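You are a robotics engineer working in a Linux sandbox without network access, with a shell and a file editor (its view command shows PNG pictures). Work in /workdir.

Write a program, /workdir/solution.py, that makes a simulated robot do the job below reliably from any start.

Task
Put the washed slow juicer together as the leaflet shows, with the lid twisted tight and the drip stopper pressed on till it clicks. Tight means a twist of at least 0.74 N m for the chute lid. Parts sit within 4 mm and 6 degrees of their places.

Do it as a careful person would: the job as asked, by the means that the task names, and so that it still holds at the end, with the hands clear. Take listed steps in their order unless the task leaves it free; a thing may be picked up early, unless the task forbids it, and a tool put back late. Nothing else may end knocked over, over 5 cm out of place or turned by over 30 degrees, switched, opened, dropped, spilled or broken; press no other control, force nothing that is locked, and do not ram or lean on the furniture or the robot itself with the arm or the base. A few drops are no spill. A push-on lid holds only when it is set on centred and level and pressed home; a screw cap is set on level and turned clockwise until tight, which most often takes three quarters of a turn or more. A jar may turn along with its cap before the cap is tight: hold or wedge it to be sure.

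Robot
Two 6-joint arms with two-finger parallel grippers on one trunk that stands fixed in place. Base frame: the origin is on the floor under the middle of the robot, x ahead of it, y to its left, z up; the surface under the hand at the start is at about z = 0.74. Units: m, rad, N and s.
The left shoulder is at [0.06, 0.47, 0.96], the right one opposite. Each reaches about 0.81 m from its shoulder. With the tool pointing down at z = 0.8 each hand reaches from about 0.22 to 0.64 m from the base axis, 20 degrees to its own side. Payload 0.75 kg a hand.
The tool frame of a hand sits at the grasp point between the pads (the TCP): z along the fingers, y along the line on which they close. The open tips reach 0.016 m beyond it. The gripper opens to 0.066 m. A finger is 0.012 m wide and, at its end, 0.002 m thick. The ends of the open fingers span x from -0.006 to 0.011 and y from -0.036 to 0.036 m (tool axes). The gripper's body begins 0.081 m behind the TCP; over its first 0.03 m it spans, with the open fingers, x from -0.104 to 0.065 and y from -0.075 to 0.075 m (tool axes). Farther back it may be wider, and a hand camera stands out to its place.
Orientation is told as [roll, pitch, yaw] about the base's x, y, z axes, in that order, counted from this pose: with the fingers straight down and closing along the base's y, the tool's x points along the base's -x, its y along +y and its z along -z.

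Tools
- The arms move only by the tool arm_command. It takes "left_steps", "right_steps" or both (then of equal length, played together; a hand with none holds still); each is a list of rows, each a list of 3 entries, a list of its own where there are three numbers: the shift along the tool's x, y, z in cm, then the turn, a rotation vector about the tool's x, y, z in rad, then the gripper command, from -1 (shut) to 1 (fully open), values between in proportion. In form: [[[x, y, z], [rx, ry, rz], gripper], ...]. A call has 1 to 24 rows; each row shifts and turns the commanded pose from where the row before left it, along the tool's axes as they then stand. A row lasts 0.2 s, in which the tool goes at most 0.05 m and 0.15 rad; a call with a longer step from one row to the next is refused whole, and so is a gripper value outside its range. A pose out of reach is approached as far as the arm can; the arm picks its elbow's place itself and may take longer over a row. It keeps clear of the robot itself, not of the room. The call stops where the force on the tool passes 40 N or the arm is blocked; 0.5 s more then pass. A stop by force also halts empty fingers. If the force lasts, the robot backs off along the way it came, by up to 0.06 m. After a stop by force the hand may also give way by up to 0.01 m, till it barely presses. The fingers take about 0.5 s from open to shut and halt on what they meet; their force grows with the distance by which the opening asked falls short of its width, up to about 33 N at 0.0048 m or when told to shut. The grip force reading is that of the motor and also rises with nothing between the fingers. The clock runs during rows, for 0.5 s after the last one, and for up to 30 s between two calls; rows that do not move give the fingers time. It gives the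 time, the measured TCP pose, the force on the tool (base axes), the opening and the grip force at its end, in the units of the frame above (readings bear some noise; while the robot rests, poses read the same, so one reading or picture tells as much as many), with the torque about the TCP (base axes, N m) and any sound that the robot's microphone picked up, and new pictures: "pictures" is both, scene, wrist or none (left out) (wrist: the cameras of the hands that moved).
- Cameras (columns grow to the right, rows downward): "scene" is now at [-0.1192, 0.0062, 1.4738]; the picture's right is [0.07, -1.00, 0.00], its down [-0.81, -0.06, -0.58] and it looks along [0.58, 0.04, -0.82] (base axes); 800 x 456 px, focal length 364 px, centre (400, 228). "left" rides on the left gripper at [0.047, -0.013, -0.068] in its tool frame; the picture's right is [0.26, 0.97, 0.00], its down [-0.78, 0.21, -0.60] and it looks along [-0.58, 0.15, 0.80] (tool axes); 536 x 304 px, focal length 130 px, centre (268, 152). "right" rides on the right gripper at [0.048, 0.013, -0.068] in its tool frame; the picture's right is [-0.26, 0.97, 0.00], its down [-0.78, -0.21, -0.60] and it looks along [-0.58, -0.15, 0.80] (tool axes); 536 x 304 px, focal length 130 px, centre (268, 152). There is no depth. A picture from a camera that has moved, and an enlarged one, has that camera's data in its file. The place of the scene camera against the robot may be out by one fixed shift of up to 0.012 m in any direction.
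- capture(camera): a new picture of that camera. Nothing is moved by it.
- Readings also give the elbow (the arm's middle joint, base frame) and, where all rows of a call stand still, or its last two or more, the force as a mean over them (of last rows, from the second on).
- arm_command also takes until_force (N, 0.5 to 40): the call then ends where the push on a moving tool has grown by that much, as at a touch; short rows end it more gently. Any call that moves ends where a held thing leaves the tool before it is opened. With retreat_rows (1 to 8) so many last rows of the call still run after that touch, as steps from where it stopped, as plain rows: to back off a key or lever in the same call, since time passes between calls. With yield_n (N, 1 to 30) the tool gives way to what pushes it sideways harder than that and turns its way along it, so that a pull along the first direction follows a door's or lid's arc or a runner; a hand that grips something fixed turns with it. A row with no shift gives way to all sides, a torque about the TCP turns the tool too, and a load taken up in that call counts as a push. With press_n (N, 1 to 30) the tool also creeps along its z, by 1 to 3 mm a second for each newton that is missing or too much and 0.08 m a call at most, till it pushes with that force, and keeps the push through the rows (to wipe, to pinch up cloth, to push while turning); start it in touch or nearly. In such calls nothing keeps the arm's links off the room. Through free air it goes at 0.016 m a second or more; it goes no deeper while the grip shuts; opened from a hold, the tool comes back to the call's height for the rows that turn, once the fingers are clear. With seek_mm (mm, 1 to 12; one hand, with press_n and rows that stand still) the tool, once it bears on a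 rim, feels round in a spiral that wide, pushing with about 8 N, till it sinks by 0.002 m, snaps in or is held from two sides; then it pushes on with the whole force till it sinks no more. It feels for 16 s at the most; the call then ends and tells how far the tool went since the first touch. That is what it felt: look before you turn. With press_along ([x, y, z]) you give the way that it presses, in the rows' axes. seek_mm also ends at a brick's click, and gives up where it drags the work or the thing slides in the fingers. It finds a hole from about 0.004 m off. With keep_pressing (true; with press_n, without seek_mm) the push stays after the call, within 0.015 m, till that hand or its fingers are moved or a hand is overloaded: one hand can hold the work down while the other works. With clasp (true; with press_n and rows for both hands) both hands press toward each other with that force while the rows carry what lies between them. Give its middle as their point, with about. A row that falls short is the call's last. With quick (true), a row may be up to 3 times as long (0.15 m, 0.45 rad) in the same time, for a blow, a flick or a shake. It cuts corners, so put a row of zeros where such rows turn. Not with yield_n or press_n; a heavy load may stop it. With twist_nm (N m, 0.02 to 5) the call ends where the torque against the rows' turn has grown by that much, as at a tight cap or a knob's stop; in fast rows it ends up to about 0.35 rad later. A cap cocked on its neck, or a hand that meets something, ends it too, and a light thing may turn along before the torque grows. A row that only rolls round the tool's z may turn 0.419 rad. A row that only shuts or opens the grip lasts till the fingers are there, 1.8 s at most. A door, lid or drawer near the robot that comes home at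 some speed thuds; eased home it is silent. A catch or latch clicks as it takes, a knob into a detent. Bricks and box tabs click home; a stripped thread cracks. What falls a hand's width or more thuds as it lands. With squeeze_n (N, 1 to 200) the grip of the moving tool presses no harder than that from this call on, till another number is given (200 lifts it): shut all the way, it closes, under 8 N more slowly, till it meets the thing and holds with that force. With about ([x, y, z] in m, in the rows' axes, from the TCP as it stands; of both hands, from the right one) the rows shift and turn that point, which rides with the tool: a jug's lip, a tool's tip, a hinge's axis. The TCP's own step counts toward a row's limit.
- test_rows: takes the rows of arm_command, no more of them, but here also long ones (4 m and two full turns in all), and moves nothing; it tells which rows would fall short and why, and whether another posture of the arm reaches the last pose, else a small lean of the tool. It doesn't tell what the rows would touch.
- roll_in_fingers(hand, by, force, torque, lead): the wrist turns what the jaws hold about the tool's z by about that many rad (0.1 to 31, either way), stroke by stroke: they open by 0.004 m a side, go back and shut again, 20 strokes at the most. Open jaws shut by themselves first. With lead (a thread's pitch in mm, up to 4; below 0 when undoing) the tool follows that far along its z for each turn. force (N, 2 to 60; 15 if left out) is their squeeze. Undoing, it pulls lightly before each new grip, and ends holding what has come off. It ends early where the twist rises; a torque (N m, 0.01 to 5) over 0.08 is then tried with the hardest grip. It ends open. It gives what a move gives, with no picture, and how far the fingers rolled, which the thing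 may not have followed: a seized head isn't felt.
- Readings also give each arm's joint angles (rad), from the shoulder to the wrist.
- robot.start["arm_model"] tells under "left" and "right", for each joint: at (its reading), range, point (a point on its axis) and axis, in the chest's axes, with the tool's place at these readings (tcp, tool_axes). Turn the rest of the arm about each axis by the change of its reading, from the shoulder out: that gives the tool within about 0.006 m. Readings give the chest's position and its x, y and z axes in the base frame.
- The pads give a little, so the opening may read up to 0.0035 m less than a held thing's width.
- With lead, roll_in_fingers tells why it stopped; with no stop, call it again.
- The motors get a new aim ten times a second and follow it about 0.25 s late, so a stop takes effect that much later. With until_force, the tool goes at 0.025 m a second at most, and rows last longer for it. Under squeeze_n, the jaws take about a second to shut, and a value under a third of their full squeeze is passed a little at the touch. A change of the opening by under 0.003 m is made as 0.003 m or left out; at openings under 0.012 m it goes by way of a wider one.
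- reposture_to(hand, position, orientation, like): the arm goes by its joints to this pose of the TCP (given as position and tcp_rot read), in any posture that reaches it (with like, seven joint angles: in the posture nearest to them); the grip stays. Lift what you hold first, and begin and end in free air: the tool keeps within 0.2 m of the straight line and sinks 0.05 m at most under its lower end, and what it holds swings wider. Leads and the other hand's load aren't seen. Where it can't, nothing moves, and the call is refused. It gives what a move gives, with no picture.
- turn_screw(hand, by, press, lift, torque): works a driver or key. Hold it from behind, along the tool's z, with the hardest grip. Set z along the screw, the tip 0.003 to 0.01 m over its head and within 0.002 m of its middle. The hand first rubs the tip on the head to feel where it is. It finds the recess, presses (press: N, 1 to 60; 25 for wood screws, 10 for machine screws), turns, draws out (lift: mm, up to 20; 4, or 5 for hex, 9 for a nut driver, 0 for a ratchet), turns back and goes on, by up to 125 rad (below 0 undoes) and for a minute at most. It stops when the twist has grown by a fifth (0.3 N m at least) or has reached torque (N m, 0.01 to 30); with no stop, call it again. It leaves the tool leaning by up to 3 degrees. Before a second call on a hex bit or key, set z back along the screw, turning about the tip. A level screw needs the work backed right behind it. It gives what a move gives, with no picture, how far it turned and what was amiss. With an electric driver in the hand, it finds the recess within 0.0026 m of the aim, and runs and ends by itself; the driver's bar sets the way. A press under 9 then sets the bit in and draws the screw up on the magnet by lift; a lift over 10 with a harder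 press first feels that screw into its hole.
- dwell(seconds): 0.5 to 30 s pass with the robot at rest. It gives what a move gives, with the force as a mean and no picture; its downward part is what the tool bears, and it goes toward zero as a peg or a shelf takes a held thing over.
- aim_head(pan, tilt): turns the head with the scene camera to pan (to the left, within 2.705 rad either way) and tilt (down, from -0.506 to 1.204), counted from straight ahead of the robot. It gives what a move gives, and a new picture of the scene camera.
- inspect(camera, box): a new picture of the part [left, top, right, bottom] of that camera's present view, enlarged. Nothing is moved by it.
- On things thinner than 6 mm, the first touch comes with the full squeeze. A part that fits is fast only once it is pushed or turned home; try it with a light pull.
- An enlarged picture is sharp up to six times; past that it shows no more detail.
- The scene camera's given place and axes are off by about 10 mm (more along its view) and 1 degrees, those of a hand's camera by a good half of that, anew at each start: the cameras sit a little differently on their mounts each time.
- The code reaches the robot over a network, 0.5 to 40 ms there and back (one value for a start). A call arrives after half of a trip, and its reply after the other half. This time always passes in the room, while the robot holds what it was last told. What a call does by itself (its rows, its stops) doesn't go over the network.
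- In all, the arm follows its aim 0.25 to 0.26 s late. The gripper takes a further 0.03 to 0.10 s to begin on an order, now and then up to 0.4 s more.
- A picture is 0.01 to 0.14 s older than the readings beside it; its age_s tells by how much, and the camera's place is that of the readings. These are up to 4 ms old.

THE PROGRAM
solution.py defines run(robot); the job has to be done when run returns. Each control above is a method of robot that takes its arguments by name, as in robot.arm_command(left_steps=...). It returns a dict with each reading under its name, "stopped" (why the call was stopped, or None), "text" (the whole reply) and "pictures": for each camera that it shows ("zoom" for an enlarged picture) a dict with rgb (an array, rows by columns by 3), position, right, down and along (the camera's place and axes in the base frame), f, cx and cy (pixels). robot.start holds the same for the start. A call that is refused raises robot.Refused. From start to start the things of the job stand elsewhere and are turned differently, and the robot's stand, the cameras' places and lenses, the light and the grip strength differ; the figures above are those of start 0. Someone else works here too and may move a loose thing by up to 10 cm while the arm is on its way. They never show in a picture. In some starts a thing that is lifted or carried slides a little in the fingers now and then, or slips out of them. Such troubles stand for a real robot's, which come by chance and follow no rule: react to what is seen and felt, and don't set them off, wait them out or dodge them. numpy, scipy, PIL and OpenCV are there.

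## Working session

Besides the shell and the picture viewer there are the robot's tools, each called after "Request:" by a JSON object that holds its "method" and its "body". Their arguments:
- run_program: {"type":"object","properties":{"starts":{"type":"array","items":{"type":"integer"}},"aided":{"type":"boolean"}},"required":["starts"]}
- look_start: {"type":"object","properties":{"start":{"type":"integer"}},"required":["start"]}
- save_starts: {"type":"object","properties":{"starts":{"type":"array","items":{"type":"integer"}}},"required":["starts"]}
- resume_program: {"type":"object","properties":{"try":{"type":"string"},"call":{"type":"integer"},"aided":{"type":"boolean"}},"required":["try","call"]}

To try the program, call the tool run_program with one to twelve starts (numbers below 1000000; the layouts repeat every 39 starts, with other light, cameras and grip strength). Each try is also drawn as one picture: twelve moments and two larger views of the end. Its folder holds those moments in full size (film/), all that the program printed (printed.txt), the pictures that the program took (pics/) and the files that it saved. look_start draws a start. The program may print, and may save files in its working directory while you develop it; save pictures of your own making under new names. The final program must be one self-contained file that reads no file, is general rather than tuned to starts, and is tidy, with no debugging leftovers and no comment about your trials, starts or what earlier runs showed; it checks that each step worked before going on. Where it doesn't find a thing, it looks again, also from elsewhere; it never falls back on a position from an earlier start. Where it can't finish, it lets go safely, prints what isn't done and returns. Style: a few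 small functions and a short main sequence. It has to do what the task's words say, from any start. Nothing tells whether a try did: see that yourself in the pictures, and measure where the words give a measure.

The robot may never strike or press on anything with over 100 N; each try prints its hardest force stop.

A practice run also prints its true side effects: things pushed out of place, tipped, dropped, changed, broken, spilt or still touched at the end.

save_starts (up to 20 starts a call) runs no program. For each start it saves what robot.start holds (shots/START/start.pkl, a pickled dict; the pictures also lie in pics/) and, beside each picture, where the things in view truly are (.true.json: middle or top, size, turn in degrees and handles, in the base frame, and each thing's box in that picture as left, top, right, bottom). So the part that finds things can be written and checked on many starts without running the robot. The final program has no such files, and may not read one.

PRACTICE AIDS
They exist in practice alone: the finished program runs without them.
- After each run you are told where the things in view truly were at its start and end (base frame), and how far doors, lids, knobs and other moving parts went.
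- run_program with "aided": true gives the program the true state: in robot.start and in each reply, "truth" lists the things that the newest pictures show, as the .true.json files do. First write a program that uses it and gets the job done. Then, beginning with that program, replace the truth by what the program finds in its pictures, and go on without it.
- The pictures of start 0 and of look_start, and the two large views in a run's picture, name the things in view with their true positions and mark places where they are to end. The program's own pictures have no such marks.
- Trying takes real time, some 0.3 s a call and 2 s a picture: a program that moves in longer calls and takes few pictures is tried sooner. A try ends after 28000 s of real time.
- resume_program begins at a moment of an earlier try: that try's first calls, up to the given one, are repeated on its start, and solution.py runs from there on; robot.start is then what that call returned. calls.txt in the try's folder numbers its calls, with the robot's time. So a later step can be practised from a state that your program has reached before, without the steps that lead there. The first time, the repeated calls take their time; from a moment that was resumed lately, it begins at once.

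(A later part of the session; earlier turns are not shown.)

```bash
cd /workdir && cat src/h_eyes.py src/i_work.py
```

```text
# ---------------------------------------------------------------- the scene

def release(part):
    part.attach(None)
    part.shape = SHAPES[part.name]


class Scene:
    """The robot, its cameras, and what is known about the parts."""

    def __init__(self, robot):
        self.robot = robot
        self.arms = [Arm(robot, "left", 1), Arm(robot, "right", -1)]
        self.trunk = Frame(shape=TRUNK)
        self.head = Frame()
        self.lenses = dict(robot.start["pictures"])
        self.first_view = None
        self.parts = {}
        self.lost = {}  # parts that have gone from where they were last seen

    def bodies(self):
        return [self.trunk, *self.parts.values(), *(body for arm in self.arms for body in arm.bodies)]

    def rooms(self, part):
        """What is in each arm's way when it handles this part."""
        others = [self.trunk, *(other for other in self.parts.values() if other is not part)]
        return [Room(arm, others, max(part.p[0], self.parts["base"].p[0] + 0.03) + 0.11) for arm in self.arms]

    def seat(self, name):
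        under = self.parts[PLACES[name].on].T
        return pose(apply(under, np.array(PLACES[name].seat) * MM)) @ spin(Z, yaw_of(under))

    def view(self, arm, points=None, most=6):
        """A picture of the head camera, or of an arm's, enlarged to take in these points."""
        name, camera = (arm.name, arm.camera) if arm else ("scene", self.head)
        lens = self.lenses[name]
        size = np.array(lens["rgb"].shape[1::-1])
        low, high, columns = np.zeros(2), size, (0, None)
        if points is not None:
            x = apply(inv(camera.T), points)
            uv = (lens["f"] * x[:, :2] / np.maximum(x[:, 2:], 0.01) + size / 2).clip(0, size)
            half = size / 2 * np.clip((np.ptp(uv, axis=0) / size).max() * 1.1 + 0.04, 1 / most, 1)
            middle = ((uv.min(0) + uv.max(0)) / 2).clip(half, size - half)
            low, high = middle - half, middle + half
            if not arm:
                left, right = (np.sort(uv[:, 0])[[0, -1]] - low[0]) * size[0] / (2 * half[0])
                columns = max(int(left) - 90, 0), int(right) + 90
        reply = self.robot.inspect(camera=name, box=[*low.tolist(), *high.tolist()])
        blockers = [body for body in self.bodies() if not arm or body not in arm.bodies[:3]]
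        return View(reply["pictures"]["zoom"], camera, blockers, columns)

    def overview(self):
        """The whole table, in two enlarged pictures of the head camera side by side."""
        height, width = self.lenses["scene"]["rgb"].shape[:2]
        halves = [self.robot.inspect(camera="scene", box=[u, height / 4, u + width / 2, 3 * height / 4])["pictures"]["zoom"]
                  for u in (0, width / 2)]
        return View(dict(halves[0], rgb=np.hstack([half["rgb"] for half in halves])), self.head, self.bodies())

    def near(self, view, point, radius):
        return [part for part in self.parts.values()
                if np.linalg.norm((part.p - point)[:2]) < radius and view.inside(view.project(bounds(part))).any()]

    def look(self, arm, part=None, doubts=(), seat=None):
        """Fit the hand's pose, and a part's, to new pictures; the part is allowed each doubt in turn until it is seen,
        and the hand more each time. Returns the share of each body's edges that was found, or nothing."""
        points = [apply(arm.hand.T, np.array(box((0,), (-1, 1), (0, 1))) * [0, arm.width / 2, 0.016])]
        if part:
            points += [apply(T, hull_of(part.name).corners) for T in (part.T, seat) if T is not None]
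        wrist, head = self.view(arm, np.concatenate(points) if part else None, 3), self.view(None, np.concatenate(points))
        sights = [(wrist, self.near(wrist, arm.hand.p, 0.2 if part else 0.45)),
                  (head, self.near(head, arm.hand.p, 0.15) * bool(part) + arm.fingers)]
        for free in [{part: loosely(part, *doubt)} for doubt in doubts] or [{}]:
            before = {frame: frame.local for frame in free}
            shares, left = fit(sights, {arm.hand: arm.hand_doubt(), **free})
            if any(shows(shares, body) for body in ([part] if part else list(shares))):
                arm.learn(left[:6, :6])
                return shares
            for frame, local in before.items():
                frame.local = local
            arm.pose_bodies()
            arm.doubt[:6, :6] += np.diag(2 * WANDER) ** 2
        return None

    def see(self, part, doubt):
        """Fit a part, with the drum if that sits on it, to a close picture of the head camera. Says whether it is seen."""
        free = {part: loosely(part, *doubt)}
        if (drum := self.parts.get("drum")) and drum.parent is part:
            free[drum] = loosely(drum, (0.7, 0.7, 0.4), (0.7, 0.7, 2))
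        before = {frame: frame.local for frame in free}
        view = self.view(None, np.concatenate([bounds(body) for body in free]))
        seen = shows(fit([(view, list(free))], free)[0], part)
        for frame in () if seen else free:
            frame.local = before[frame]
        return seen

    def orient(self, part):
        """Give a keyed part the heading at which most of its edges are met in a close picture."""
        turned = [Frame(T, shape=part.shape, name=part.name) for T in part.T @ spin(Z, np.arange(0, 360, 4) * DEG)]
        view = self.view(None, np.concatenate([bounds(guess) for guess in turned]))
        scores = [np.sum(agreement(*view.meets(guess, step=9, alone=True), 6) - 0.3) for guess in turned]
        part.local = turned[np.argmax(scores)].local

    def lose(self, part):
        release(part)
        self.lost[part.name] = self.parts.pop(part.name)

    def find(self, view, name, area=WORKTOP, down=False):
        """Search a view for a part that stands on the table, or has fallen down there."""
        others = [part for part in self.parts.values() if not part.parent]
        view.blockers = [body for body in view.blockers if body.name not in SHAPES] + others
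        score, found = search(view, name, area, list(fallen(name)) if down else [np.eye(4)], others)
        if score < (0.55 if down else 0.45):
            return False
        part = self.lost.get(name, found)
        last, part.local = part.local, found.local
        if view.camera is self.head and name in KEYED and not down:
            self.orient(part)
        if view.camera is self.head and not self.see(part, FALLEN if down else STANDING):
            part.local = last
            return False
        self.parts[name] = part
        self.lost.pop(name, None)
        return True

    def find_all(self):
        """The first search. The surest finds are taken first, so that no part is mistaken for another."""
        view = self.first_view = self.overview()
        guesses = {name: search(view, name, WORKTOP, [np.eye(4)], []) for name in SHAPES}
        for name, (score, part) in sorted(guesses.items(), key=lambda guess: -guess[1][0]):
            if score < 0.7 or clashes(part, self.parts.values()):
                score, part = search(view, name, WORKTOP, [np.eye(4)], self.parts.values())
            if score > 0.45:
                self.parts[name] = part
                view.blockers.append(part)

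    def calibrate_head(self):
        """The parts stand upright on the table: that tells how the head camera truly sits."""
        views = {part: self.view(None, bounds(part)) for part in self.parts.values()}
        for part, view in views.items():
            fit([(view, [part])], {part: loosely(part, (3, 3, 0), (0, 0, 3))})
        free = {part: loosely(part, (40, 40, 0), (0, 0, 3)) for part in views}
        for _ in range(3):
            shares = fit([(view, [part]) for part, view in views.items()], {self.head: spread(8, 1), **free}, search=False)[0]
        for name, part in list(self.parts.items()):
            if name in KEYED:
                self.orient(part)
            if not (self.see(part, STANDING) if name in KEYED else shows(shares, part)):
                del self.parts[name]

    def view_fingers(self, arm):
        return self.view(arm, apply(arm.hand.T, box((0, 0.009), (-OPEN / 2, OPEN / 2), (0.016,))), 2)

    def calibrate_mount(self, arm, views):
        """The fingers tell how the camera truly sits on the hand."""
        given, fits = arm.camera.local, []
        for along in np.arange(-32, 33, 8) * MM:
            arm.camera.local = given @ pose(along * UP)
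            shares = fit([(view, arm.fingers) for view in views], {arm.camera: spread(6, 0.5)})[0]
            fits.append((sum(shares.values()) - 5 * abs(along), arm.camera.local))
        arm.camera.local = max(fits, key=lambda entry: entry[0])[1]

    def travel(self, arm, target):
        others = [body for body in self.bodies() if body not in (*arm.bodies, arm.held)]
        room = Room(arm, others, max(0.56, target[0, 3], arm.hand.p[0], (arm.held or arm.hand).p[0]) + 0.12)
        arm.follow(plan_way(room, arm.joints(target)))

    def parking(self, arm):
        return pose((0.27, 0.56 * arm.side, 1.1)) @ spin(Z, 0.4 * arm.side) @ DOWN

    def park(self, arm):
        if arm.miss(self.parking(arm)) > 0.05:
            self.travel(arm, self.parking(arm))
# ---------------------------------------------------------------- moving one part

GENTLE = 6  # N, the squeeze for rubber
FEELERS = np.array([(0, 0, 0), (-1.5, 0, 0), (1.5, 0, 0), (0, 1.5, 0), (0, -1.5, 0)]) * MM


def misfit(part, seat):
    """How far a part is from a seat: sideways and upward in mm, and turned in degrees."""
    off = inv(seat) @ part.T
    turned = np.linalg.norm(untwist(off)[3:]) if part.name == "drum" else lean_of(off)
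    return np.array([np.linalg.norm(off[:2, 3]) / MM, off[2, 3] / MM, turned / DEG])


def is_seated(scene, part):
    return (np.abs(misfit(part, scene.seat(part.name))) < [4.5, 4, 5]).all()


def look_in_hand(scene, arm, doubt=HELD, seat=None):
    shares = scene.look(arm, arm.held, (doubt, SLID), seat)
    if not shares:
        raise Trouble(f"the {arm.held.name} is not seen in the fingers")
    return shares


def sight(scene, arm, part):
    """Look at a part that the hand is near. Returns how far the two were off from what was thought."""
    standing = abs(part.p[2] - TABLE) < MM and lean_of(part.T) < DEG
    before = inv(part.T) @ arm.hand.T
    if not scene.look(arm, part, [((5, 5, 0.3), (0, 0, 2))] if standing else [SEATED, CAUGHT]):
        scene.lose(part)
        raise Trouble(f"the {part.name} is not where it was")
    return arm.miss(part.T @ before)


def reach_for(scene, plan, part, goal, standoff=STANDOFF):
    """Bring the fingers to a tool pose at a part, looking on the way. Returns that pose as it was last seen."""
    arm, arm.hold, goal = plan.arm, plan.hold, inv(part.T) @ goal
    scene.travel(arm, backed_off(part.T @ goal, plan.hold, standoff))
    surprise = sight(scene, arm, part)
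    if sight(scene, arm, part) > 4 * MM:
        raise Trouble(f"the {part.name} does not keep still")
    for by in (0.03, 0.015):
        if surprise > 2.5 * MM:
            arm.glide(backed_off(part.T @ goal, plan.hold, by))
            surprise = sight(scene, arm, part)
    goal = part.T @ goal
    arm.glide(backed_off(goal, plan.hold, 0.8 * arm.miss(goal)), goal)
    arm.trim(goal, (1 if plan.hold.grip.soft else 1.5) * MM, touching=True)
    return goal


def grasp(arm, part):
    grip = arm.hold.grip
    arm.set_opening(0, squeeze_n=GENTLE if grip.soft else 200)
    if not max(grip.width - 9, 0.8) * MM < arm.width < (grip.width + 6) * MM:
        raise Trouble(f"the fingers missed the {part.name}")


def pick_up(scene, part, plan):
    arm = plan.arm
    arm.opening = wide(plan.hold.grip)
    reach_for(scene, plan, part, plan.take)
    grasp(arm, part)
    part.attach(arm.hand)
    arm.held = part
    if part.name == "seal":
        part.shape = [Squashed(piece, part.local[Y, :3]) for piece in part.shape]
    arm.glide(halted(arm.hand.T, 40))
    look_in_hand(scene, arm, ((2,) * 3, (4,) * 3))


def aim(plan, seat, *halt):
    """The tool pose that holds the part, as it now sits in the fingers, at a halt over a seat."""
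    part = plan.arm.held
    heading = 0 if part.name == "drum" else yaw_of(inv(seat) @ plan.put @ part.local)
    return halted(seat @ spin(Z, heading) @ inv(part.local), *halt)


def line_up(scene, plan, seat, height, back, within):
    """Look and correct at a halt, until the held part is over its seat."""
    arm, base = plan.arm, scene.parts["base"]
    for _ in range(5):
        juicer = [share for body, share in look_in_hand(scene, arm, seat=seat).items() if base in body.chain()]
        if max(juicer, default=1) < 0.3 and np.linalg.norm((seat[:3, 3] - base.p)[:2]) < 0.12:
            raise Trouble("the juicer is not where it was")
        target = aim(plan, seat, height, back)
        off = apply(target, arm.held.local[:3, 3]) - arm.held.p
        if np.linalg.norm(off * [1, 1, 0.3]) < within * MM:
            return
        if arm.miss(target) > 4 * MM:
            arm.glide(target)
        arm.trim(target, 0.7 * within * MM, touching=True)


def lower(scene, plan, seat, place):
    """Bring the held part down onto its seat, or as near as the fingers get. If it catches, try a little to the side."""
    arm = plan.arm
    halts = [(max(height, plan.drop), back, within) for height, back, within in place.halts]
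    scene.travel(arm, aim(plan, seat, *halts[0]))
    line_up(scene, plan, seat, *halts[0])
    for halt in halts[1:]:
        arm.glide(aim(plan, seat, *halt), pace=0.3)
        line_up(scene, plan, seat, *halt)
    if halts[-1][0] == plan.drop:
        return
    for tries, aside in enumerate(FEELERS):
        guess = shifted(seat, aside)
        if tries:
            arm.glide(aim(plan, guess, *halts[-1]), pace=0.3)
            line_up(scene, plan, guess, *halts[-1])
        for height in np.linspace(halts[-1][0], plan.drop, 3)[1:]:
            arm.glide(aim(plan, guess, height), pace=0.2, touching=True)
            arm.trim(aim(plan, guess, height), 1.3 * MM, touching=True)
        scene.look(arm, arm.held, [((1,) * 3, (2,) * 3), SLID])
        if (misfit(arm.held, seat) < [4.5, plan.drop + 4, 7]).all():
            return
    arm.glide(aim(plan, seat, *halts[0]), pace=0.3)
    raise Trouble(f"the {arm.held.name} does not go down onto its seat")


def let_go(arm, by=0.055):
    """Open the fingers and draw them back."""
    if arm.held:
        release(arm.held)
    arm.set_opening(min(OPEN, max(loose(arm.hold.grip), arm.width + 4 * MM)))
    hold, arm.held, arm.hold = arm.hold, None, None
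    arm.glide(backed_off(arm.hand.T, hold, by))


def find_on_seat(scene, part, seat, arm=None):
    """Look for a part on its seat or caught above it: with the head camera, and with an arm's if one is there."""
    def is_at(T, doubt):
        part.local = T
        return scene.look(arm, part, [doubt]) if arm else scene.see(part, doubt)

    last = part.local
    if is_at(seat, SEATED):
        return True
    view = scene.view(arm, np.r_[bounds(part), bounds(part) + 0.05 * UP], 3 if arm else 6)
    if any(is_at(T, CAUGHT) for T in perches(view, part, seat)):
        return True
    part.local = last
    return False


def set_down(scene, plan, seat, place):
    """Put the held part on a seat, and see where it has come to rest."""
    part = plan.arm.held
    lower(scene, plan, seat, place)
    if not plan.drop:
        plan.arm.relax()
    let_go(plan.arm)
    if not find_on_seat(scene, part, seat, plan.arm):
        scene.lose(part)


def free_spots(scene, part):
    """A few places on the table, handy for both arms, with room for a part."""
    taken = cKDTree(np.concatenate([apply(other.T, hull_of(other.name).surface(0.01))[:, :2]
                                    for other in scene.parts.values() if other is not part]))
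    spots = grid((0.26, -0.5), (0.56, 0.5), 0.03)
    spare = taken.query(spots[:, :2])[0] - hull_of(part.name).size
    costs = np.linalg.norm(np.abs(spots) - (0.36, 0.15, 0), axis=1) - 4 * np.minimum(spare, 0.05)
    costs[spare < 0.012] = np.inf
    for _ in range(5):
        if np.isfinite(costs.min()):
            spot = spots[costs.argmin()]
            costs[np.linalg.norm(spots - spot, axis=1) < 0.12] = np.inf
            yield pose(spot + TABLE * UP) @ spin(Z, yaw_of(scene.parts["base"].T))


def plan_part(scene, part):
    """A move to the part's seat; failing that, to a spot from where it can be taken better."""
    rooms, seat, place = scene.rooms(part), scene.seat(part.name), PLACES[part.name]
    if plan := plan_move(rooms, part.name, part.T, seat, place):
        return plan, seat, place
    for spot in free_spots(scene, part):
        if (plan := plan_move(rooms, part.name, part.T, spot, ON_TABLE)) and plan_move(rooms, part.name, spot, seat, place):
            return plan, spot, ON_TABLE
    for spot in free_spots(scene, part) if lean_of(part.T) > 20 * DEG else ():
        lying = pose(spot[:3, 3]) @ spin(Y, -lean_of(part.T))
        lying[2, 3] += TABLE - apply(lying, hull_of(part.name).corners)[:, 2].min()
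        if plan := plan_move(rooms, part.name, part.T, lying, ON_TABLE):
            return plan, lying, ON_TABLE
    raise Trouble(f"no grasp takes the {part.name} to its place")


def move(scene, part):
    plan, seat, place = plan_part(scene, part)
    pick_up(scene, part, plan)
    set_down(scene, plan, seat, place)


def put_aside(scene, arm):
    """Stand the held part on a free spot of the table."""
    part = arm.held
    scene.look(arm, part, [HELD, SLID])
    hold, room = arm.hold._replace(pose=inv(part.local)), scene.rooms(part)[scene.arms.index(arm)]
    arm.glide(arm.links(raised(arm, arm.q, 0.06))[2])
    for spot in free_spots(scene, part):
        puts = spot @ ROUND[:1 if part.name == "drum" else None] @ hold.pose
        put = cheapest(puts, np.maximum(arm.strain(puts), arm.strain(backed_off(puts, hold))),
                       lambda T: putting(room, hold, T, ON_TABLE))[1]
        if put is not None:
            scene.travel(arm, halted(put, 30))
            scene.look(arm, part, [HELD, SLID])
            arm.glide(halted(put, -1), pace=0.2, touching=True)
            arm.relax()
            return let_go(arm)
    raise Trouble(f"there is no room to put the {part.name} down")
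```

```bash
cd /workdir && cat src/k_main.py src/j_force.py src/c_vision.py
```

```text
# ---------------------------------------------------------------- the job

LOOKOUTS = [(0.27, 0.3), (0.27, 0.08), (0.5, 0.2), (0.27, 0.5)]  # from where a hand sees what the head does not
FASTEN = {"stopper": press_stopper, "lid": twist_lid}


def survey(scene):
    """Find the parts, and learn how the cameras and the arms truly sit."""
    for arm in scene.arms:
        arm.follow([arm.joints(scene.parking(arm))])
    scene.lenses["scene"] = scene.robot.aim_head(pan=0, tilt=0.9)["pictures"]["scene"]
    scene.head.local = camera_pose(scene.lenses["scene"])
    scene.find_all()
    scene.calibrate_head()
    for arm in scene.arms:
        parked = scene.view_fingers(arm)
        scene.travel(arm, pose((0.36, 0.3 * arm.side, 0.96)) @ spin(Z, -0.5 * arm.side) @ spin(Y, -0.35) @ DOWN)
        scene.calibrate_mount(arm, [parked, scene.view_fingers(arm)])
        scene.look(arm)
        scene.park(arm)


def recover(scene, view, name):
    """Find a part that is missing: first round where it was last seen, then all over the table."""
    if part := scene.lost.get(name):
        if name in PLACES and PLACES[name].on in scene.parts and misfit(part, scene.seat(name))[0] < 60:
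            if find_on_seat(scene, part, scene.seat(name)):
                scene.parts[name] = scene.lost.pop(name)
                return
        around = (part.p[:2] + [[-0.25], [0.25]]).clip(*WORKTOP)
        if scene.find(view, name, around) or scene.find(view, name, around, down=True):
            return
    scene.find(view, name)


def take_stock(scene, name):
    """Look the table over, find what has moved or fallen, and make sure of this part and of the base."""
    view = scene.overview()
    for part in [part for part in scene.parts.values() if not part.parent and part.p[2] < TABLE + 0.01]:
        if has_gone(view, part):
            scene.lose(part)
    for missing in [other for other in SHAPES if other not in scene.parts]:
        recover(scene, view, missing)
    scene.see(locate(scene, "base"), STANDING)
    return locate(scene, name)


def locate(scene, name):
    if name not in scene.parts:
        look_around(scene, name)
    return scene.parts[name]


def look_around(scene, name):
    """Search for a part with the hand cameras."""
    for (x, y), arm in itertools.product(LOOKOUTS, scene.arms):
        scene.travel(arm, pose((x, y * arm.side, 0.98)) @ spin(Y, -1.8 * (x - 0.27)) @ DOWN)
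        scene.look(arm)
        area = (np.array([x + 0.03, y * arm.side]) + [[-0.15], [0.15]]).clip(*WORKTOP)
        view = scene.view(arm, np.array(box(*area.T, [TABLE])), 2)
        found = scene.find(view, name, area) or scene.find(view, name, area, down=True)
        scene.park(arm)
        if found:
            return
    if not scene.find(scene.overview(), name, down=True):
        raise Trouble(f"the {name} is not to be found")


def clear_hands(scene):
    """Put down what is held, let go, and take both arms out of the way."""
    for arm in scene.arms:
        if arm.held:
            arm.set_opening(0)
            put_aside(scene, arm) if arm.width > 0.8 * MM else scene.lose(arm.held)
        if arm.hold:
            let_go(arm)
        scene.park(arm)


def fit_part(scene, name):
    """Do one step of the leaflet. Each round begins with a look, so the last one checks the result."""
    troubles, fastened = collections.Counter(), name not in FASTEN
    for _ in range(10):
        try:
            clear_hands(scene)
            part = take_stock(scene, name)
            if hangs(scene, part):
                tamp_seal(scene)
            elif not is_seated(scene, part):
                move(scene, part)
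            elif not fastened:
                FASTEN[name](scene)
                fastened = True
            else:
                return part.attach(scene.parts[PLACES[name].on])
        except (Trouble, scene.robot.Refused) as trouble:
            troubles[str(trouble)] += 1
            if troubles[str(trouble)] == 3:
                break
    raise Trouble("; ".join(troubles) or f"the {name} does not stay in its place")


def run(robot):
    scene, steps = Scene(robot), list(PLACES)
    try:
        survey(scene)
        while steps:
            fit_part(scene, steps[0])
            steps.pop(0)
        print("The juicer is put together.")
    except (Trouble, robot.Refused) as trouble:
        print(f"Stopped: {trouble}. Not done: {', '.join(steps)}.")
        with contextlib.suppress(Trouble, robot.Refused):
            clear_hands(scene)
# ---------------------------------------------------------------- pressing and twisting

TIGHT = 0.82  # N m; the call that turns the lid runs on a little beyond it
STROKE = np.arange(24, -25, -6) * DEG


def press_stopper(scene):
    """Push straight down on the stopper, harder and harder, until it clicks. The drum gives a little under it."""
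    stopper = scene.parts["stopper"]
    plan = plan_touch(scene.rooms(stopper), FINGERTIPS, apply(stopper.T, 16 * MM * UP))
    arm = plan.arm
    arm.opening = 0
    over = reach_for(scene, plan, stopper, halted(plan.take[0], 6), 0.04)
    arm.glide(halted(over, -6), pace=0.2, touching=True)
    arm.heard = ""
    for newtons in (12, 17, 22, 28, 34):
        arm.bear_down(arm.joints(halted(over, -10)), newtons)
        if clicked := "snap" in arm.heard or "click" in arm.heard:
            break
    arm.bear_down(arm.joints(halted(over, -6)), 0)
    arm.glide(over, backed_off(over, arm.hold, 0.045), pace=0.3)
    arm.hold = None
    if not scene.look(arm, stopper, [SEATED]):
        scene.lose(stopper)
    if not clicked:
        raise Trouble("the stopper has not clicked")


def hangs(scene, part):
    """Whether a part is the seal, caught on the tip of the shaft."""
    aside, height, _ = misfit(part, scene.seat(part.name))
    return part.name == "seal" and aside < 12 and 4 < height < 45


def tamp_seal(scene):
    """The fingers do not reach a seal that hangs on the shaft. The auger nudges it down, and goes back to the table."""
    auger = locate(scene, "auger")
    plan, seat, place = plan_part(scene, auger)
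    pick_up(scene, auger, plan)
    if place is ON_TABLE:
        return set_down(scene, plan, seat, place)
    scene.lose(scene.parts["seal"])
    lower(scene, plan._replace(drop=max(plan.drop, 11)), seat, place)
    plan.arm.glide(aim(plan, seat, *place.halts[0]), pace=0.3)
    put_aside(scene, plan.arm)


def turn_lid(arm, lid, stroke):
    """One clockwise stroke. The fingertips bear on the lid, as the pads alone would slip. Says whether it is tight."""
    q = arm.joints(stroke[0])
    arm.opening = 56 * MM
    arm.bear_down(q, 7)
    grasp(arm, lid)
    arm.bear_down(q, 22)
    try:
        arm.glide(*stroke[1:], pace=0.45, touching=True, push=22, twist_nm=TIGHT)
    except Stopped:
        if "twist" not in arm.reply["stopped"] and "torque" not in arm.reply["stopped"]:
            raise
    tight = bool(arm.reply["stopped"])
    arm.relax()
    arm.set_opening(OPEN)
    return tight


def twist_lid(scene):
    """Turn the lid, stroke by stroke, until two strokes in a row meet its full resistance."""
    lid = scene.parts["lid"]
    plan = plan_touch(scene.rooms(lid), CHUTE_FOOT, lid.p, STROKE)
    arm, stroke, tight = plan.arm, shifted(plan.take, -lid.p), 0
    arm.opening = OPEN
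    reach_for(scene, plan, lid, halted(plan.take[0], 4), 0.08)
    for _ in range(14):
        tight = tight + 1 if turn_lid(arm, lid, shifted(stroke, lid.p)) else 0
        if tight == 2:
            return let_go(arm, 0.08)
        over = halted(shifted(stroke, lid.p), 4)
        arm.glide(*over[np.abs(arm.joints(over) - arm.q).sum(1).argmin()::-1], pace=0.8)
        if not scene.look(arm, lid, [SEATED]) or not is_seated(scene, lid):
            raise Trouble("the lid does not sit level")
        arm.trim(halted(shifted(stroke[0], lid.p), 4), 1.2 * MM)
    raise Trouble("the lid does not get tight")
# ---------------------------------------------------------------- fitting shapes to pictures

BINS = 12  # edge directions told apart
TRUST = 0.5  # weight of one edge point, since neighbours err together


class View:
    """A picture, the frame of its camera, and for each pixel and direction the nearest edge."""

    def __init__(self, picture, camera, blockers=(), columns=(0, None)):
        self.rgb, self.f = picture["rgb"][:, slice(*columns)].copy(), picture["f"]
        self.centre = np.array([picture["cx"] - columns[0], picture["cy"]]) - 0.5
        self.size = np.array(self.rgb.shape[1::-1])
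        self.camera, self.blockers = camera, list(blockers)
        self.find_edges()

    def find_edges(self, within=True):
        image = cv2.GaussianBlur(self.rgb.astype(np.float32), (0, 0), 0.9)
        gx, gy = (cv2.Scharr(image, -1, k, 1 - k, scale=1 / 32) for k in (1, 0))
        xx, yy, xy = (gx * gx).sum(2), (gy * gy).sum(2), (gx * gy).sum(2)
        strength = np.sqrt(np.hypot(xx - yy, 2 * xy) / 3)
        angle = np.arctan2(2 * xy, xx - yy) / 2
        v, u = np.indices(strength.shape, np.float32)
        c, s = np.cos(angle), np.sin(angle)
        ahead, behind = (cv2.remap(strength, u + k * c, v + k * s, cv2.INTER_LINEAR) for k in (1, -1))
        aside = np.minimum(*(cv2.remap(strength, u + k * c, v + k * s, cv2.INTER_LINEAR) for k in (3, -3)))
        gain = 11 / np.sqrt(image.mean(2) + 12)
        crisp = gain * (strength - aside) / max(1.0, 1.8 * np.percentile((gain * strength)[::3, ::3], 40))
        edge = (strength >= ahead) & (strength > behind) & (crisp > 1) & within
        edge[:2], edge[-2:], edge[:, :2], edge[:, -2:] = False, False, False, False
        offset = (ahead - behind) / (2 * (2 * strength - ahead - behind) + 1e-6)
        self.nearest, self.first = np.zeros((BINS,) + edge.shape, np.uint16), np.zeros(BINS, int)
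        found, count = [np.array([[-1e4, -1e4, 0]], np.float32)], 0
        for k in range(BINS):
            mine = edge & (np.abs(wrap(2 * (angle - k * np.pi / BINS))) < 2 * 16 * DEG)
            if mine.any():
                self.nearest[k], self.first[k] = cv2.distanceTransformWithLabels(
                    (~mine).astype(np.uint8), cv2.DIST_L2, 5, labelType=cv2.DIST_LABEL_PIXEL)[1], count
                found.append(np.c_[u[mine] + offset[mine] * c[mine], v[mine] + offset[mine] * s[mine],
                                   np.clip(crisp[mine] / 2.5, 0, 1)])
                count += mine.sum()
        self.found = np.concatenate(found).astype(np.float32)

    def since(self, earlier):
        """This view with only those edges that lie where it differs from an earlier one."""
        now, then = (cv2.GaussianBlur(view.rgb.astype(np.float32), (0, 0), 2) for view in (self, earlier))
        changed = np.abs(now - then).max(2) > 7 + 0.06 * then.max(2)
        news = copy.copy(self)
        news.find_edges(cv2.dilate(changed.astype(np.uint8), np.ones((5, 5))) > 0)
        return news

    def project(self, points):
        x = apply(inv(self.camera.T), points)
        return self.f * x[..., :2] / np.maximum(x[..., 2:], 1e-3) + self.centre

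    def inside(self, uv, margin=3):
        return ((uv > margin) & (uv < self.size - 1 - margin)).all(-1)

    def misses(self, uv, normal):
        """For model points: the way to the nearest like edge along the normal, its distance and strength."""
        k = np.rint(np.arctan2(normal[..., 1], normal[..., 0]) * BINS / np.pi).astype(int) % BINS
        pixel = np.clip(np.rint(uv), 0, self.size - 1).astype(int)
        hit = self.found[self.first[k] + self.nearest[k, pixel[..., 1], pixel[..., 0]]]
        du, dv = hit[..., 0] - uv[..., 0], hit[..., 1] - uv[..., 1]
        across = du * normal[..., 0] + dv * normal[..., 1]
        along = np.maximum(np.abs(dv * normal[..., 0] - du * normal[..., 1]) - 1.5, 0)
        return across, np.hypot(across, along), hit[..., 2]

    def outline(self, body, others=(), step=5.0, alone=False):
        """The visible edge points of a body in the world, with their tangents."""
        T, eye = body.T, self.camera.p
        spacing = step * max(np.linalg.norm(eye - T[:3, 3]), 0.08) / self.f
        pieces = [piece.edges(apply(inv(T), eye), spacing) for piece in body.shape]
        points, tangents = (np.concatenate([np.zeros((0, 3))] + [p for piece in pieces for p in piece[k]])
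                            for k in (0, 1))
        points, tangents = apply(T, points), tangents @ T[:3, :3].T
        keep = self.inside(self.project(points)) & ((points - eye) @ self.camera.T[:3, 2] > 0.02)
        points, tangents = points[keep], tangents[keep]
        for other in [body] if alone else dict.fromkeys([body, *others, *self.blockers]):
            back = inv(other.T)
            for piece in other.shape:
                keep = ~piece.hides(apply(back, eye), apply(back, points))
                points, tangents = points[keep], tangents[keep]
        return points, tangents

    def normals(self, points, tangents):
        t = unit(self.project(points + 1e-4 * tangents) - self.project(points))
        return np.stack([t[..., 1], -t[..., 0]], -1)

    def meets(self, body, **options):
        """For each visible edge point of a body: the distance to the nearest like edge, and its strength."""
        points, tangents = self.outline(body, **options)
        return self.misses(self.project(points), self.normals(points, tangents))[1:]


class Contour:
    """The edge points of some bodies in one view, and how they move with the free frames."""

    def __init__(self, view, bodies, free):
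        uv, normal, motion, self.owner = [], [], [], []
        camera = view.camera.T
        for body in bodies:
            points, tangents = view.outline(body, bodies)
            x = apply(inv(camera), points)
            lens = np.zeros((len(x), 2, 3))
            lens[:, 0, 0] = lens[:, 1, 1] = 1
            lens[:, :, 2] = -x[:, :2] / x[:, 2:]
            lens = lens @ camera[:3, :3].T * (view.f / x[:, 2])[:, None, None]
            columns = []
            for frame in free:
                sign = (frame in body.chain()) - (frame in view.camera.chain())
                axes = sign * frame.T[:3, :3]
                swing = np.cross(axes.T[None], (points - frame.p)[:, None]).transpose(0, 2, 1)
                columns += [lens @ axes, lens @ swing]
            uv.append(view.project(points)), normal.append(view.normals(points, tangents))
            motion.append(np.concatenate(columns, 2))
            self.owner += [body] * len(points)
        self.view, self.uv, self.normal, self.motion = view, *map(np.concatenate, (uv, normal, motion))

    def misses(self, changes, every=1):
        motion = self.motion[::every]
        moved = (changes @ motion.reshape(-1, motion.shape[2]).T).reshape(len(changes), -1, 2)
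        return self.view.misses(self.uv[::every] + moved, self.normal[::every])


def agreement(distance, strength, scale):
    return strength / (1 + (distance / scale) ** 2) ** 2


def descend(contours, changes, prior, offset, scales):
    """Robust Gauss-Newton steps from many starting points at once. Returns the best end and its information."""
    rows = np.concatenate([np.einsum("ni,nik->nk", c.normal, c.motion) for c in contours])
    for scale in scales:
        across, distance, strength = (np.concatenate(v, 1) for v in zip(*(c.misses(changes) for c in contours)))
        weight = agreement(distance, strength, scale)
        weighted = rows.T[None] * (TRUST * weight / scale ** 2)[:, None]
        information = weighted @ rows + prior
        pull = (weighted @ across[..., None])[..., 0] - (changes + offset) @ prior
        changes = changes + np.linalg.solve(information, pull[..., None])[..., 0]
    score = weight.sum(1) - 1.5 * (((changes + offset) @ prior) * (changes + offset)).sum(1)
    return changes[score.argmax()], information[score.argmax()]


def fit(sights, free, search=True):
    """Move the free frames (frame: covariance along its axes) until the bodies match the pictures.
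    sights lists (view, bodies). Returns the share of each body's edges that was found, and the covariance left."""
    covariance = block_diag(*free.values())
    prior = np.linalg.inv(covariance)
    before = {frame: frame.local for frame in free}
    for scales in ([8, 6, 4, 4, 3, 2, 2, 1.5], [3, 2, 2, 1.5, 1.5], [1.5, 1.2, 1.2])[0 if search else 1:]:
        contours = [c for c in (Contour(view, bodies, free) for view, bodies in sights if bodies) if len(c.uv)]
        count = sum(len(c.uv) for c in contours)
        if count < 12:
            return collections.defaultdict(float), covariance
        offset = np.concatenate([untwist(inv(before[frame]) @ frame.local) for frame in free])
        changes = np.zeros((1, len(prior)))
        if scales[0] > 3:
            tries = RANDOM.normal(size=(3000, len(prior))) @ np.linalg.cholesky(covariance).T
            tries *= RANDOM.uniform(0.3, 1.4, (len(tries), 1))
            score = np.concatenate([sum(agreement(*c.misses(some, 1 + count // 250)[1:], 8).sum(1) for c in contours)
                                    for some in np.split(tries, 10)])
            changes = np.r_[changes, tries[np.argsort(-score)[:30]]]
        best, information = descend(contours, changes, prior, offset, scales)
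        for frame, change in zip(free, best.reshape(-1, 6)):
            frame.local = frame.local @ twist(change)
    found = collections.defaultdict(list)
    for c in contours:
        for body, near in zip(c.owner, c.misses(best[None])[1][0] < 1.3):
            found[body].append(near)
    shares = {body: sum(near) / max(len(near), 20) for body, near in found.items()}
    return collections.defaultdict(float, shares), np.linalg.inv(information)


def camera_pose(picture):
    u, _, v = np.linalg.svd(np.c_[picture["right"], picture["down"], picture["along"]])
    return pose(picture["position"], u @ v)
```

```bash
cd /workdir && cat src/f_plan.py src/d_parts.py
```

```text
# ---------------------------------------------------------------- planning grasps and ways

# A grip closes on a width at a height of the part, this far (depth) beyond the TCP and this far (low) towards the
# fingers' lower edge. With a radius it pinches the wall. Soft parts are held gently.
Grip = collections.namedtuple("Grip", "height width depth leans radius slope cost low soft", defaults=[0] * 5)
Hold = collections.namedtuple("Hold", "grip pose away cost")
Plan = collections.namedtuple("Plan", "cost arm hold take put drop")
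LOW, HIGH, ANY = range(10, 56, 6), range(30, 76, 5), range(10, 89, 6)
CUP = [Grip(64, 58, 3, ANY), Grip(76, 3, 8, range(5, 36, 6), 27.5, cost=5)]
GRIPS = {
    "pot": CUP,
    "beaker": CUP,
    "sieve": [Grip(22, 58, 11, LOW)],
    "drum": [Grip(67, 3.4, 5, LOW, 57.5, 4.4)],
    "seal": [Grip(6.5, 30, 12.5, range(6, 50, 2), low=2, soft=True)],
    "stopper": [Grip(12, 22, 10.5, ANY, soft=True)],
    "cage": [Grip(61.5, 4, 11, LOW, 52)],
    "basket": [Grip(62.5, 3.4, 11, LOW, 46.7, 4.4)],
    "auger": [Grip(67, 17.8, 8, range(15, 81, 5))],
    "lid": [Grip(55, 51, 2, HIGH)],
    "hopper": [Grip(41.5, 3.2, 11, HIGH, 50.4)],
    "pusher": [Grip(80, 29, 6, range(30, 91, 5))],
}
FINGERTIPS = [Grip(0, 0, 16, LOW, low=4.5)]
CHUTE_FOOT = [Grip(16 + 5.9 * math.sin(a * DEG) + 11 * math.cos(a * DEG), 51, 5, [a]) for a in range(15, 61, 5)]

# The steps of the leaflet. A part's place is on another part, at a seat. On the way down the hand halts to look and
# correct: so high, so far back, to within so much. Where the fingers don't fit beside it, a part may slide the last bit.
# Flipped, the hand has its camera on top, from where it sees the shaft through the seal.
Place = collections.namedtuple("Place", "on seat halts slide spare flips", defaults=(0, 2.5, (0, 1)))
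PLACES = {
    "pot": Place("base", (*PULP, 12.2), [(24, 0, 5), (10, 0, 1.8)]),
    "beaker": Place("base", (*JUICE, 12.2), [(24, 0, 5), (10, 0, 1.8)]),
    "sieve": Place("beaker", (0, 0, 70.5), [(32, 0, 5), (18, 0, 2)]),
    "drum": Place("base", (0, 0, 121.3), [(75, 0, 3), (45, 0, 2), (12, 0, 1.5)]),
    "stopper": Place("drum", (*PEG, 25), [(28, 0, 4), (11.5, 0, 1)]),
    "seal": Place("base", (0, 0, 125.5), [(88, 25, 6), (56, 6, 4), (36, 0, 0.8)], 55, 1.2, [1]),
    "cage": Place("drum", (0, 0, 4.2), [(88, 0, 4), (45, 0, 2)], 28),
    "basket": Place("drum", (0, 0, 4.2), [(88, 0, 3), (45, 0, 1.8)], 28),
    "auger": Place("base", (0, 0, 134.5), [(78, 0, 4), (46, 0, 2), (29, 0, 1.3)], 20),
    "lid": Place("drum", (0, 0, 67), [(36, 0, 5), (17, 0, 1.3)]),
    "hopper": Place("lid", (0, 0, 62), [(32, 0, 5), (18, 0, 1.3)]),
    "pusher": Place("hopper", (0, 0, -35), [(92, 22, 6), (56, 0, 1.8)], 20),
}
ON_TABLE = Place(None, None, [(30, 0, 15)])
PAD = 3  # the middle of the pads, in mm along the tool's x
STANDOFF = 60 * MM
ROOMY = 25 * MM
ROUND = spin(Z, np.arange(0, 360, 12) * DEG)


class Room:
    """What stands in an arm's way, as a cloud of points. Farther out than edge, nothing is known."""

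    def __init__(self, arm, bodies, edge):
        self.arm, self.edge = arm, edge
        self.points = np.concatenate([apply(body.T, piece.surface((3 if body.name in SHAPES else 15) * MM))
                                      for body in bodies for piece in body.shape])
        self.tree = cKDTree(self.points)

    def gap_of(self, block, T, floor=TABLE):
        near = self.points[self.tree.query_ball_point(apply(T, block.middle), block.size + ROOMY)]
        corners = apply(T, block.corners)
        return min(block.distance(apply(inv(T), near)).min(initial=ROOMY),
                   corners[:, 2].min() - floor, self.edge - corners[:, 0].max())

    def gap(self, T, opening, load=None):
        """The least room round the hand at a tool pose; what is far from the tips counts as larger."""
        arm = self.arm
        gaps = [self.gap_of(block, T) - 5 * MM for block in arm.hand.shape]
        gaps.append(self.gap_of(arm.fore.shape[0], arm.links(arm.joints(T))[1]) - 5 * MM)
        for finger, side in zip(arm.fingers, (1, -1)):
            at = T @ pose((0, side * opening / 2, 0))
            gaps += [self.gap_of(finger.shape[0], at, floor=0), self.gap_of(finger.shape[1], at) - MM]
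        if load:
            gaps.append(self.gap_of(hull_of(load.name), T @ load.local))
        return min(gaps)


@functools.cache
def hull_of(name):
    points = np.concatenate([piece.surface(3 * MM) for piece in SHAPES[name]])
    directions = np.concatenate([ring(1, z, 1) for z in (-3, -0.2, 0.2, 3)])
    return Block(points[np.unique((points @ directions.T).argmax(0))] / MM)


def wide(grip):
    """The opening on the way to a part."""
    return min(OPEN, (grip.width + 20) * MM)


def loose(grip):
    """The opening that lets a part go."""
    return min(OPEN, (grip.width + (3 if grip.soft else 8)) * MM)


def backed_off(T, hold, by=STANDOFF):
    return T @ pose(by * hold.away)


def holds(grips, headings=(0,), flips=(0, 1)):
    """The tool poses that these grips allow, in the part's own frame."""
    for grip in grips:
        for heading, side, lean, flip in itertools.product(headings, (1, -1) if grip.radius else (0,), grip.leans, flips):
            T = (spin(Z, heading * DEG) @ pose((0, side * grip.radius * MM, grip.height * MM))
                 @ spin(X, -side * grip.slope * DEG) @ spin(Y, -lean * DEG) @ DOWN @ spin(Z, flip * np.pi)
                 @ pose((-(PAD + grip.low * (1 - 2 * flip)) * MM, 0, -grip.depth * MM)))
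            yield Hold(grip, T, T[2, :3] if grip.radius else -UP, grip.cost + flip / 2 + lean / (15 if grip.radius else 30))


def crowding(gap):
    return 6 * max(1 - gap / 0.015, 0) ** 2 if gap > 2 * MM else np.inf


def taking(room, hold, T):
    return crowding(min(room.gap(backed_off(T, hold, by), wide(hold.grip)) for by in (0, 0.02, STANDOFF))), 0


def halted(T, height, back=0, *_):
    """The tool's pose at a halt: so many mm above its end, and so many back towards the wrist."""
    return T + np.pad((height * UP - back * unit(T[..., :3, 2] * [1, 1, 0]))[..., None] * MM,
                      [(0, 0)] * (T.ndim - 2) + [(0, 1), (3, 0)])


def putting(room, hold, T, place):
    """The cost of setting a part down with the tool at T, and the height in mm from which it must slide home."""
    drop, opening = 0, loose(hold.grip)
    while (gap := room.gap(halted(T, drop), opening)) < place.spare * MM:
        drop += max(1, place.spare - gap / MM)
        if drop > place.slide:
            return np.inf, 0
    gaps = [gap, room.gap(backed_off(halted(T, drop), hold, 0.02), opening)]
    gaps += [room.gap(halted(T, *halt), opening) for halt in place.halts if halt[0] > drop]
    return crowding(min(gaps) + 8 * MM * (place.slide > 0 and min(gaps) > MM)) + drop / 3, drop


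def cheapest(poses, strains, judge, most=np.inf):
    best = (np.inf, None, 0)
    for k in np.argsort(strains):
        if strains[k] >= min(best[0] - 0.3, strains.min() + most):
            break
        cost, drop = judge(poses[k])
        if strains[k] + cost < best[0]:
            best = (strains[k] + cost, poses[k], drop)
    return best


def plan_move(rooms, name, here, there, place):
    """The best way to take a part from here to there in one grasp, or None."""
    turns, headings = (ROUND[:1], range(0, 360, 12)) if name == "drum" else (ROUND, [0])
    options = []
    for room, hold in itertools.product(rooms, holds(GRIPS[name], headings, place.flips)):
        takes, puts, strain = here @ turns @ hold.pose, there @ turns @ hold.pose, room.arm.strain
        at_put = strain(np.array([backed_off(puts, hold), *(halted(puts, *halt) for halt in place.halts)])).max(0)
        at_take = strain(np.array([takes, halted(takes, 40), backed_off(takes, hold)])).max(0)
        options.append((hold.cost + at_take.min() + at_put.min(), room, hold, takes, at_take, puts, at_put))
    best = Plan(np.inf, *[None] * 5)
    for bound, room, hold, takes, at_take, puts, at_put in sorted(options, key=lambda option: option[0]):
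        if bound >= best.cost - 0.3:
            break
        put_cost, put, drop = cheapest(puts, at_put, lambda T: putting(room, hold, T, place), best.cost - bound)
        if hold.cost + put_cost + at_take.min() < best.cost:
            take_cost, take, _ = cheapest(takes, at_take, lambda T: taking(room, hold, T))
            if hold.cost + put_cost + take_cost < best.cost:
                best = Plan(hold.cost + put_cost + take_cost, room.arm, hold, take, put, drop)
    return best if best.arm else None


def plan_touch(rooms, grips, point, sweep=(0,)):
    """The best arm and hold to work at a point, with the tool's poses while it turns there through a sweep."""
    best = Plan(np.inf, *[None] * 5)
    for room, hold in itertools.product(rooms, holds(grips)):
        strokes = pose(point) @ ROUND[:, None] @ spin(Z, np.array(sweep)) @ hold.pose
        strains = room.arm.strain(np.array([strokes, backed_off(strokes, hold, 0.04)])).max((0, 2)) + hold.cost
        strains[np.ptp(room.arm.joints(strokes), axis=1).max(1) > 2.5] = np.inf
        if strains.min() < best.cost:
            opening = wide(hold.grip) if hold.grip.width else 0
            cost, stroke, _ = cheapest(strokes, strains, lambda poses: (
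                crowding(min(room.gap(T, opening) for T in poses[::2]) + 2 * MM), 0))
            if cost < best.cost:
                best = Plan(cost, room.arm, hold, stroke, None, 0)
    if not best.arm:
        raise Trouble("neither hand gets there")
    return best


def raised(arm, q, by):
    """The same tool pose higher up, drawn in as far as the reach asks."""
    T = shifted(arm.links(q)[2], by * UP)
    wrist = arm.wrist(T)
    excess = np.linalg.norm(wrist[:2]) - math.sqrt(max(REACH ** 2 - wrist[2] ** 2, 0.01))
    return arm.joints(shifted(T, -max(excess, 0) * unit(wrist * [1, 1, 0]))).clip(LOWEST, HIGHEST) if by else q


def plan_way(room, goal):
    """Joint readings that lead the hand, and what it holds, clear of everything to a goal."""
    arm = room.arm
    ends = arm.links(np.array([arm.q, goal]))[2]
    opening = max(arm.width, 0 if arm.held else arm.opening)
    at_ends = np.array([room.gap(T, opening, arm.held) for T in ends])

    @functools.cache
    def clear(a, b, care):
        for T in RANDOM.permutation(arm.links(np.linspace(a, b, 3 + int(np.abs(np.subtract(a, b)).sum() / 0.1)))[2]):
            away = np.linalg.norm((ends - T)[:, :3, 3], axis=1)
            if room.gap(T, opening, arm.held) < min(0.018 * care, *(at_ends - 1.5 * MM / care + 0.1 * care * away)):
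                return False
        return True

    up, down = ([raised(arm, q, by) for by in (0, 0.03, 0.07, 0.12, 0.2, 0.3)] for q in (arm.q, goal))
    ways = [(up[:a + 1], down[b::-1]) for a, b in sorted(itertools.product(range(6), repeat=2), key=sum)]
    detours = [(a + [(raised(arm, (a[-1] + b[0]) / 2, 0.1) + RANDOM.normal(0, 0.4, 6)).clip(LOWEST, HIGHEST)], b)
               for a, b in ways * 2]
    for care, tries in ((1, ways), (0.5, ways), (0.5, detours), (0.25, ways + detours)):
        for a, b in tries:
            way = [tuple(q) for q in a + b]
            if all(clear(a, b, care) for a, b in zip(way, way[1:])):
                return np.array(way[1:])
    raise Trouble(f"the {arm.name} arm finds no free way")
# ---------------------------------------------------------------- the juicer and the robot, in mm

JUICE, PULP = np.array([-70, -87.2]), np.array([70, -87.2])  # seats of the cups on the base
PEG = spoke(-129, (95, 0, 0))[:2]  # takes the stopper, on the drum's juice spout

SHAPES = {
    "base": [
        Lathe([(72, 12, 0), (72.2, 50, 0), (63.6, 121.5), (63.1, 127.3), (56.9, 127.3), (54.7, 120.3),
               (6.5, 120.3), (6.5, 155, 0), (4.1, 158), (0, 158)]),
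        Block(mirrored([(x, y, z) for z in (2.5, 9.7) for x, y in
                        ((93, -123), (104, -119), (107.3, -107), (107.3, -49.6), (70.5, 54.5), (40, 77))]), 2.5),
        Block(mirrored([(x, y, z) for y in (64.2, 77.3) for x, z in ((6.8, 30), (6.8, 172), (2.9, 182))])),
        *(Lathe([(34, 12.2), (34, 18.2), (31.4, 18.2), (32.5, 12.2)], at) for at in (JUICE, PULP))],
    "drum": [
        Lathe([(8.4, 0, 0), (54.1, 0), (60.1, 78.3), (56.7, 78.3), (50.6, 4.2), (8.4, 4.2)], clear=True),
        Block(spoke(-129, box((56, 109), (-8.7, 8.7), (10.2, 18.5))), 2.5),
        Block(spoke(-51, box((56, 109), (-12.3, 12.3), (10.2, 20))), 2.5),
        Lathe([(5.6, 21), (5.6, 31, 0), (4.7, 32.7), (0, 32.7)], PEG),
        Block(box((-12, 12), (58, 76), (12, 58)), shown=False, clear=True)],
    "pot": [Lathe([(0, 0), (29, 0), (29, 83.6), (26, 83.6), (26, 4, 0), (0, 4)])],
    "beaker": [Lathe([(0, 0), (29, 0), (29, 84.5), (26, 84.5), (26, 3.8), (0, 3.8)], clear=True)],
    "sieve": [Lathe([(0, 0), (21, 0), (23.4, 3, 0), (23.4, 14, 0), (28.9, 14), (28.9, 26), (25.9, 26), (25.9, 17),
                     (20.9, 17), (20.8, 3.7), (0, 3.7)])],
    "seal": [Lathe([(7.7, 2), (9.7, 0, 0), (15, 0), (15, 8.9, 0), (14, 10, 0), (7.7, 10), (7.7, 2, 0)])],
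    "stopper": [Lathe([(0, 0), (11, 0), (10.85, 16.1, 0), (9.8, 17.7, 0), (9, 18, 0), (0, 18)])],
    "cage": [Lathe([(50, 54), (54, 54), (54, 66), (50, 66), (50, 54, 0)]),
             Lathe([(45.3, 0), (49, 0), (49, 6), (45.3, 6), (45.3, 0, 0)]),
             Lathe([(47.2, 6, 0), (52, 54, 0)], clear=True, shown=False)],
    "basket": [Lathe([(19.8, 0), (43, 0), (44.2, 9.3), (47.9, 55.6), (48.8, 67.4), (45.4, 67.4), (44.6, 55.6),
                      (41, 9.3), (40.3, 3.5), (19.8, 3.5), (19.8, 0, 0)])],
    "auger": [Lathe([(0, 52), (29.7, 52), (8.9, 52), (8.9, 73.8), (6.9, 76), (0, 76)]),
              Lathe([(0, 0), (30, 0), (36, 10), (28, 49), (0, 49)], clear=True, shown=False)],
    "lid": [Lathe([(22.2, 12, 0), (61.5, 12, 0), (61.5, 0, 0), (64.8, 0), (64.8, 14.8), (25.4, 16), (25.5, 75),
                   (22.2, 75), (22.2, 12, 0)])],
    "hopper": [Lathe([(17.1, 0), (20, 0, 0), (21, 14, 0), (28, 14, 0), (52, 34), (52, 46), (48.8, 46), (48.8, 35.5),
                      (28, 16, 0), (17.1, 15), (17.1, 0, 0)])],
    "pusher": [Lathe([(0, 0), (14.8, 0), (14.8, 50, 0), (24, 50), (24, 54), (12.9, 54), (14.9, 87.8), (12, 92),
                      (0, 92)])],
}

COLOURS = {  # in the order of the search, large parts first
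    "base": (200, 180, 152), "lid": (55, 50, 47), "basket": (82, 70, 53), "hopper": (210, 192, 163),
    "drum": (100, 93, 87), "cage": (123, 108, 98), "pot": (56, 42, 33), "auger": (103, 73, 54), "pusher": (63, 57, 54),
    "sieve": (175, 110, 66), "beaker": (162, 138, 115), "seal": (190, 80, 58), "stopper": (98, 148, 82)}

FINGER_TIP = [(x, y, 16) for x in (-1, 8.9) for y in (0, 1.7)] + [(x, y, -30) for x in (-17.5, 18) for y in (4.5, 22)]
FINGER_ROOT = [(x, y, z) for x, z, ys in ((-17, -29, (5, 21)), (17.5, -29, (5, 21)), (32, -45, (7, 29)),
                                          (33, -56, (7, 32)), (27, -82, (7, 34)), (-27, -82, (7, 34)),
                                          (-28, -60, (7, 32))) for y in ys]


def finger_shape(side):
    return [Block(np.array(FINGER_TIP) * [1, side, 1]), Block(np.array(FINGER_ROOT) * [1, side, 1], shown=False)]


def hand_shape(side):
    """Rail, wrist and the housing on the back of the hand, then the small camera."""
    return [Block(box(*spans), shown=False) for spans in (
        ((-32, 32), (-75, 75), (-110, -81)), ((-27, 27), (-27, 27), (-220, -110)),
        ((-110, -27), (-23, 23), (-145, -95)), ((38, 65), (-27 * side, -2 * side), (-88, -64)))]


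LINK_SHAPES = ([Block(box((-35, 35), (-35, 35), (0, 10)) + box((-35, 100), (-45, 45), (260, 340)), shown=False)],
               [Block(box((-40, 40), (-40, 40), (-30, 320)), shown=False)])
TRUNK = [Block(box((-100, 170), (-600, 600), (740, 830)), shown=False),
         *(Lathe([(115, 830), (115, 860), (80, 870), (80, 1010), (0, 1010)], (60, y), shown=False) for y in (470, -470))]
```

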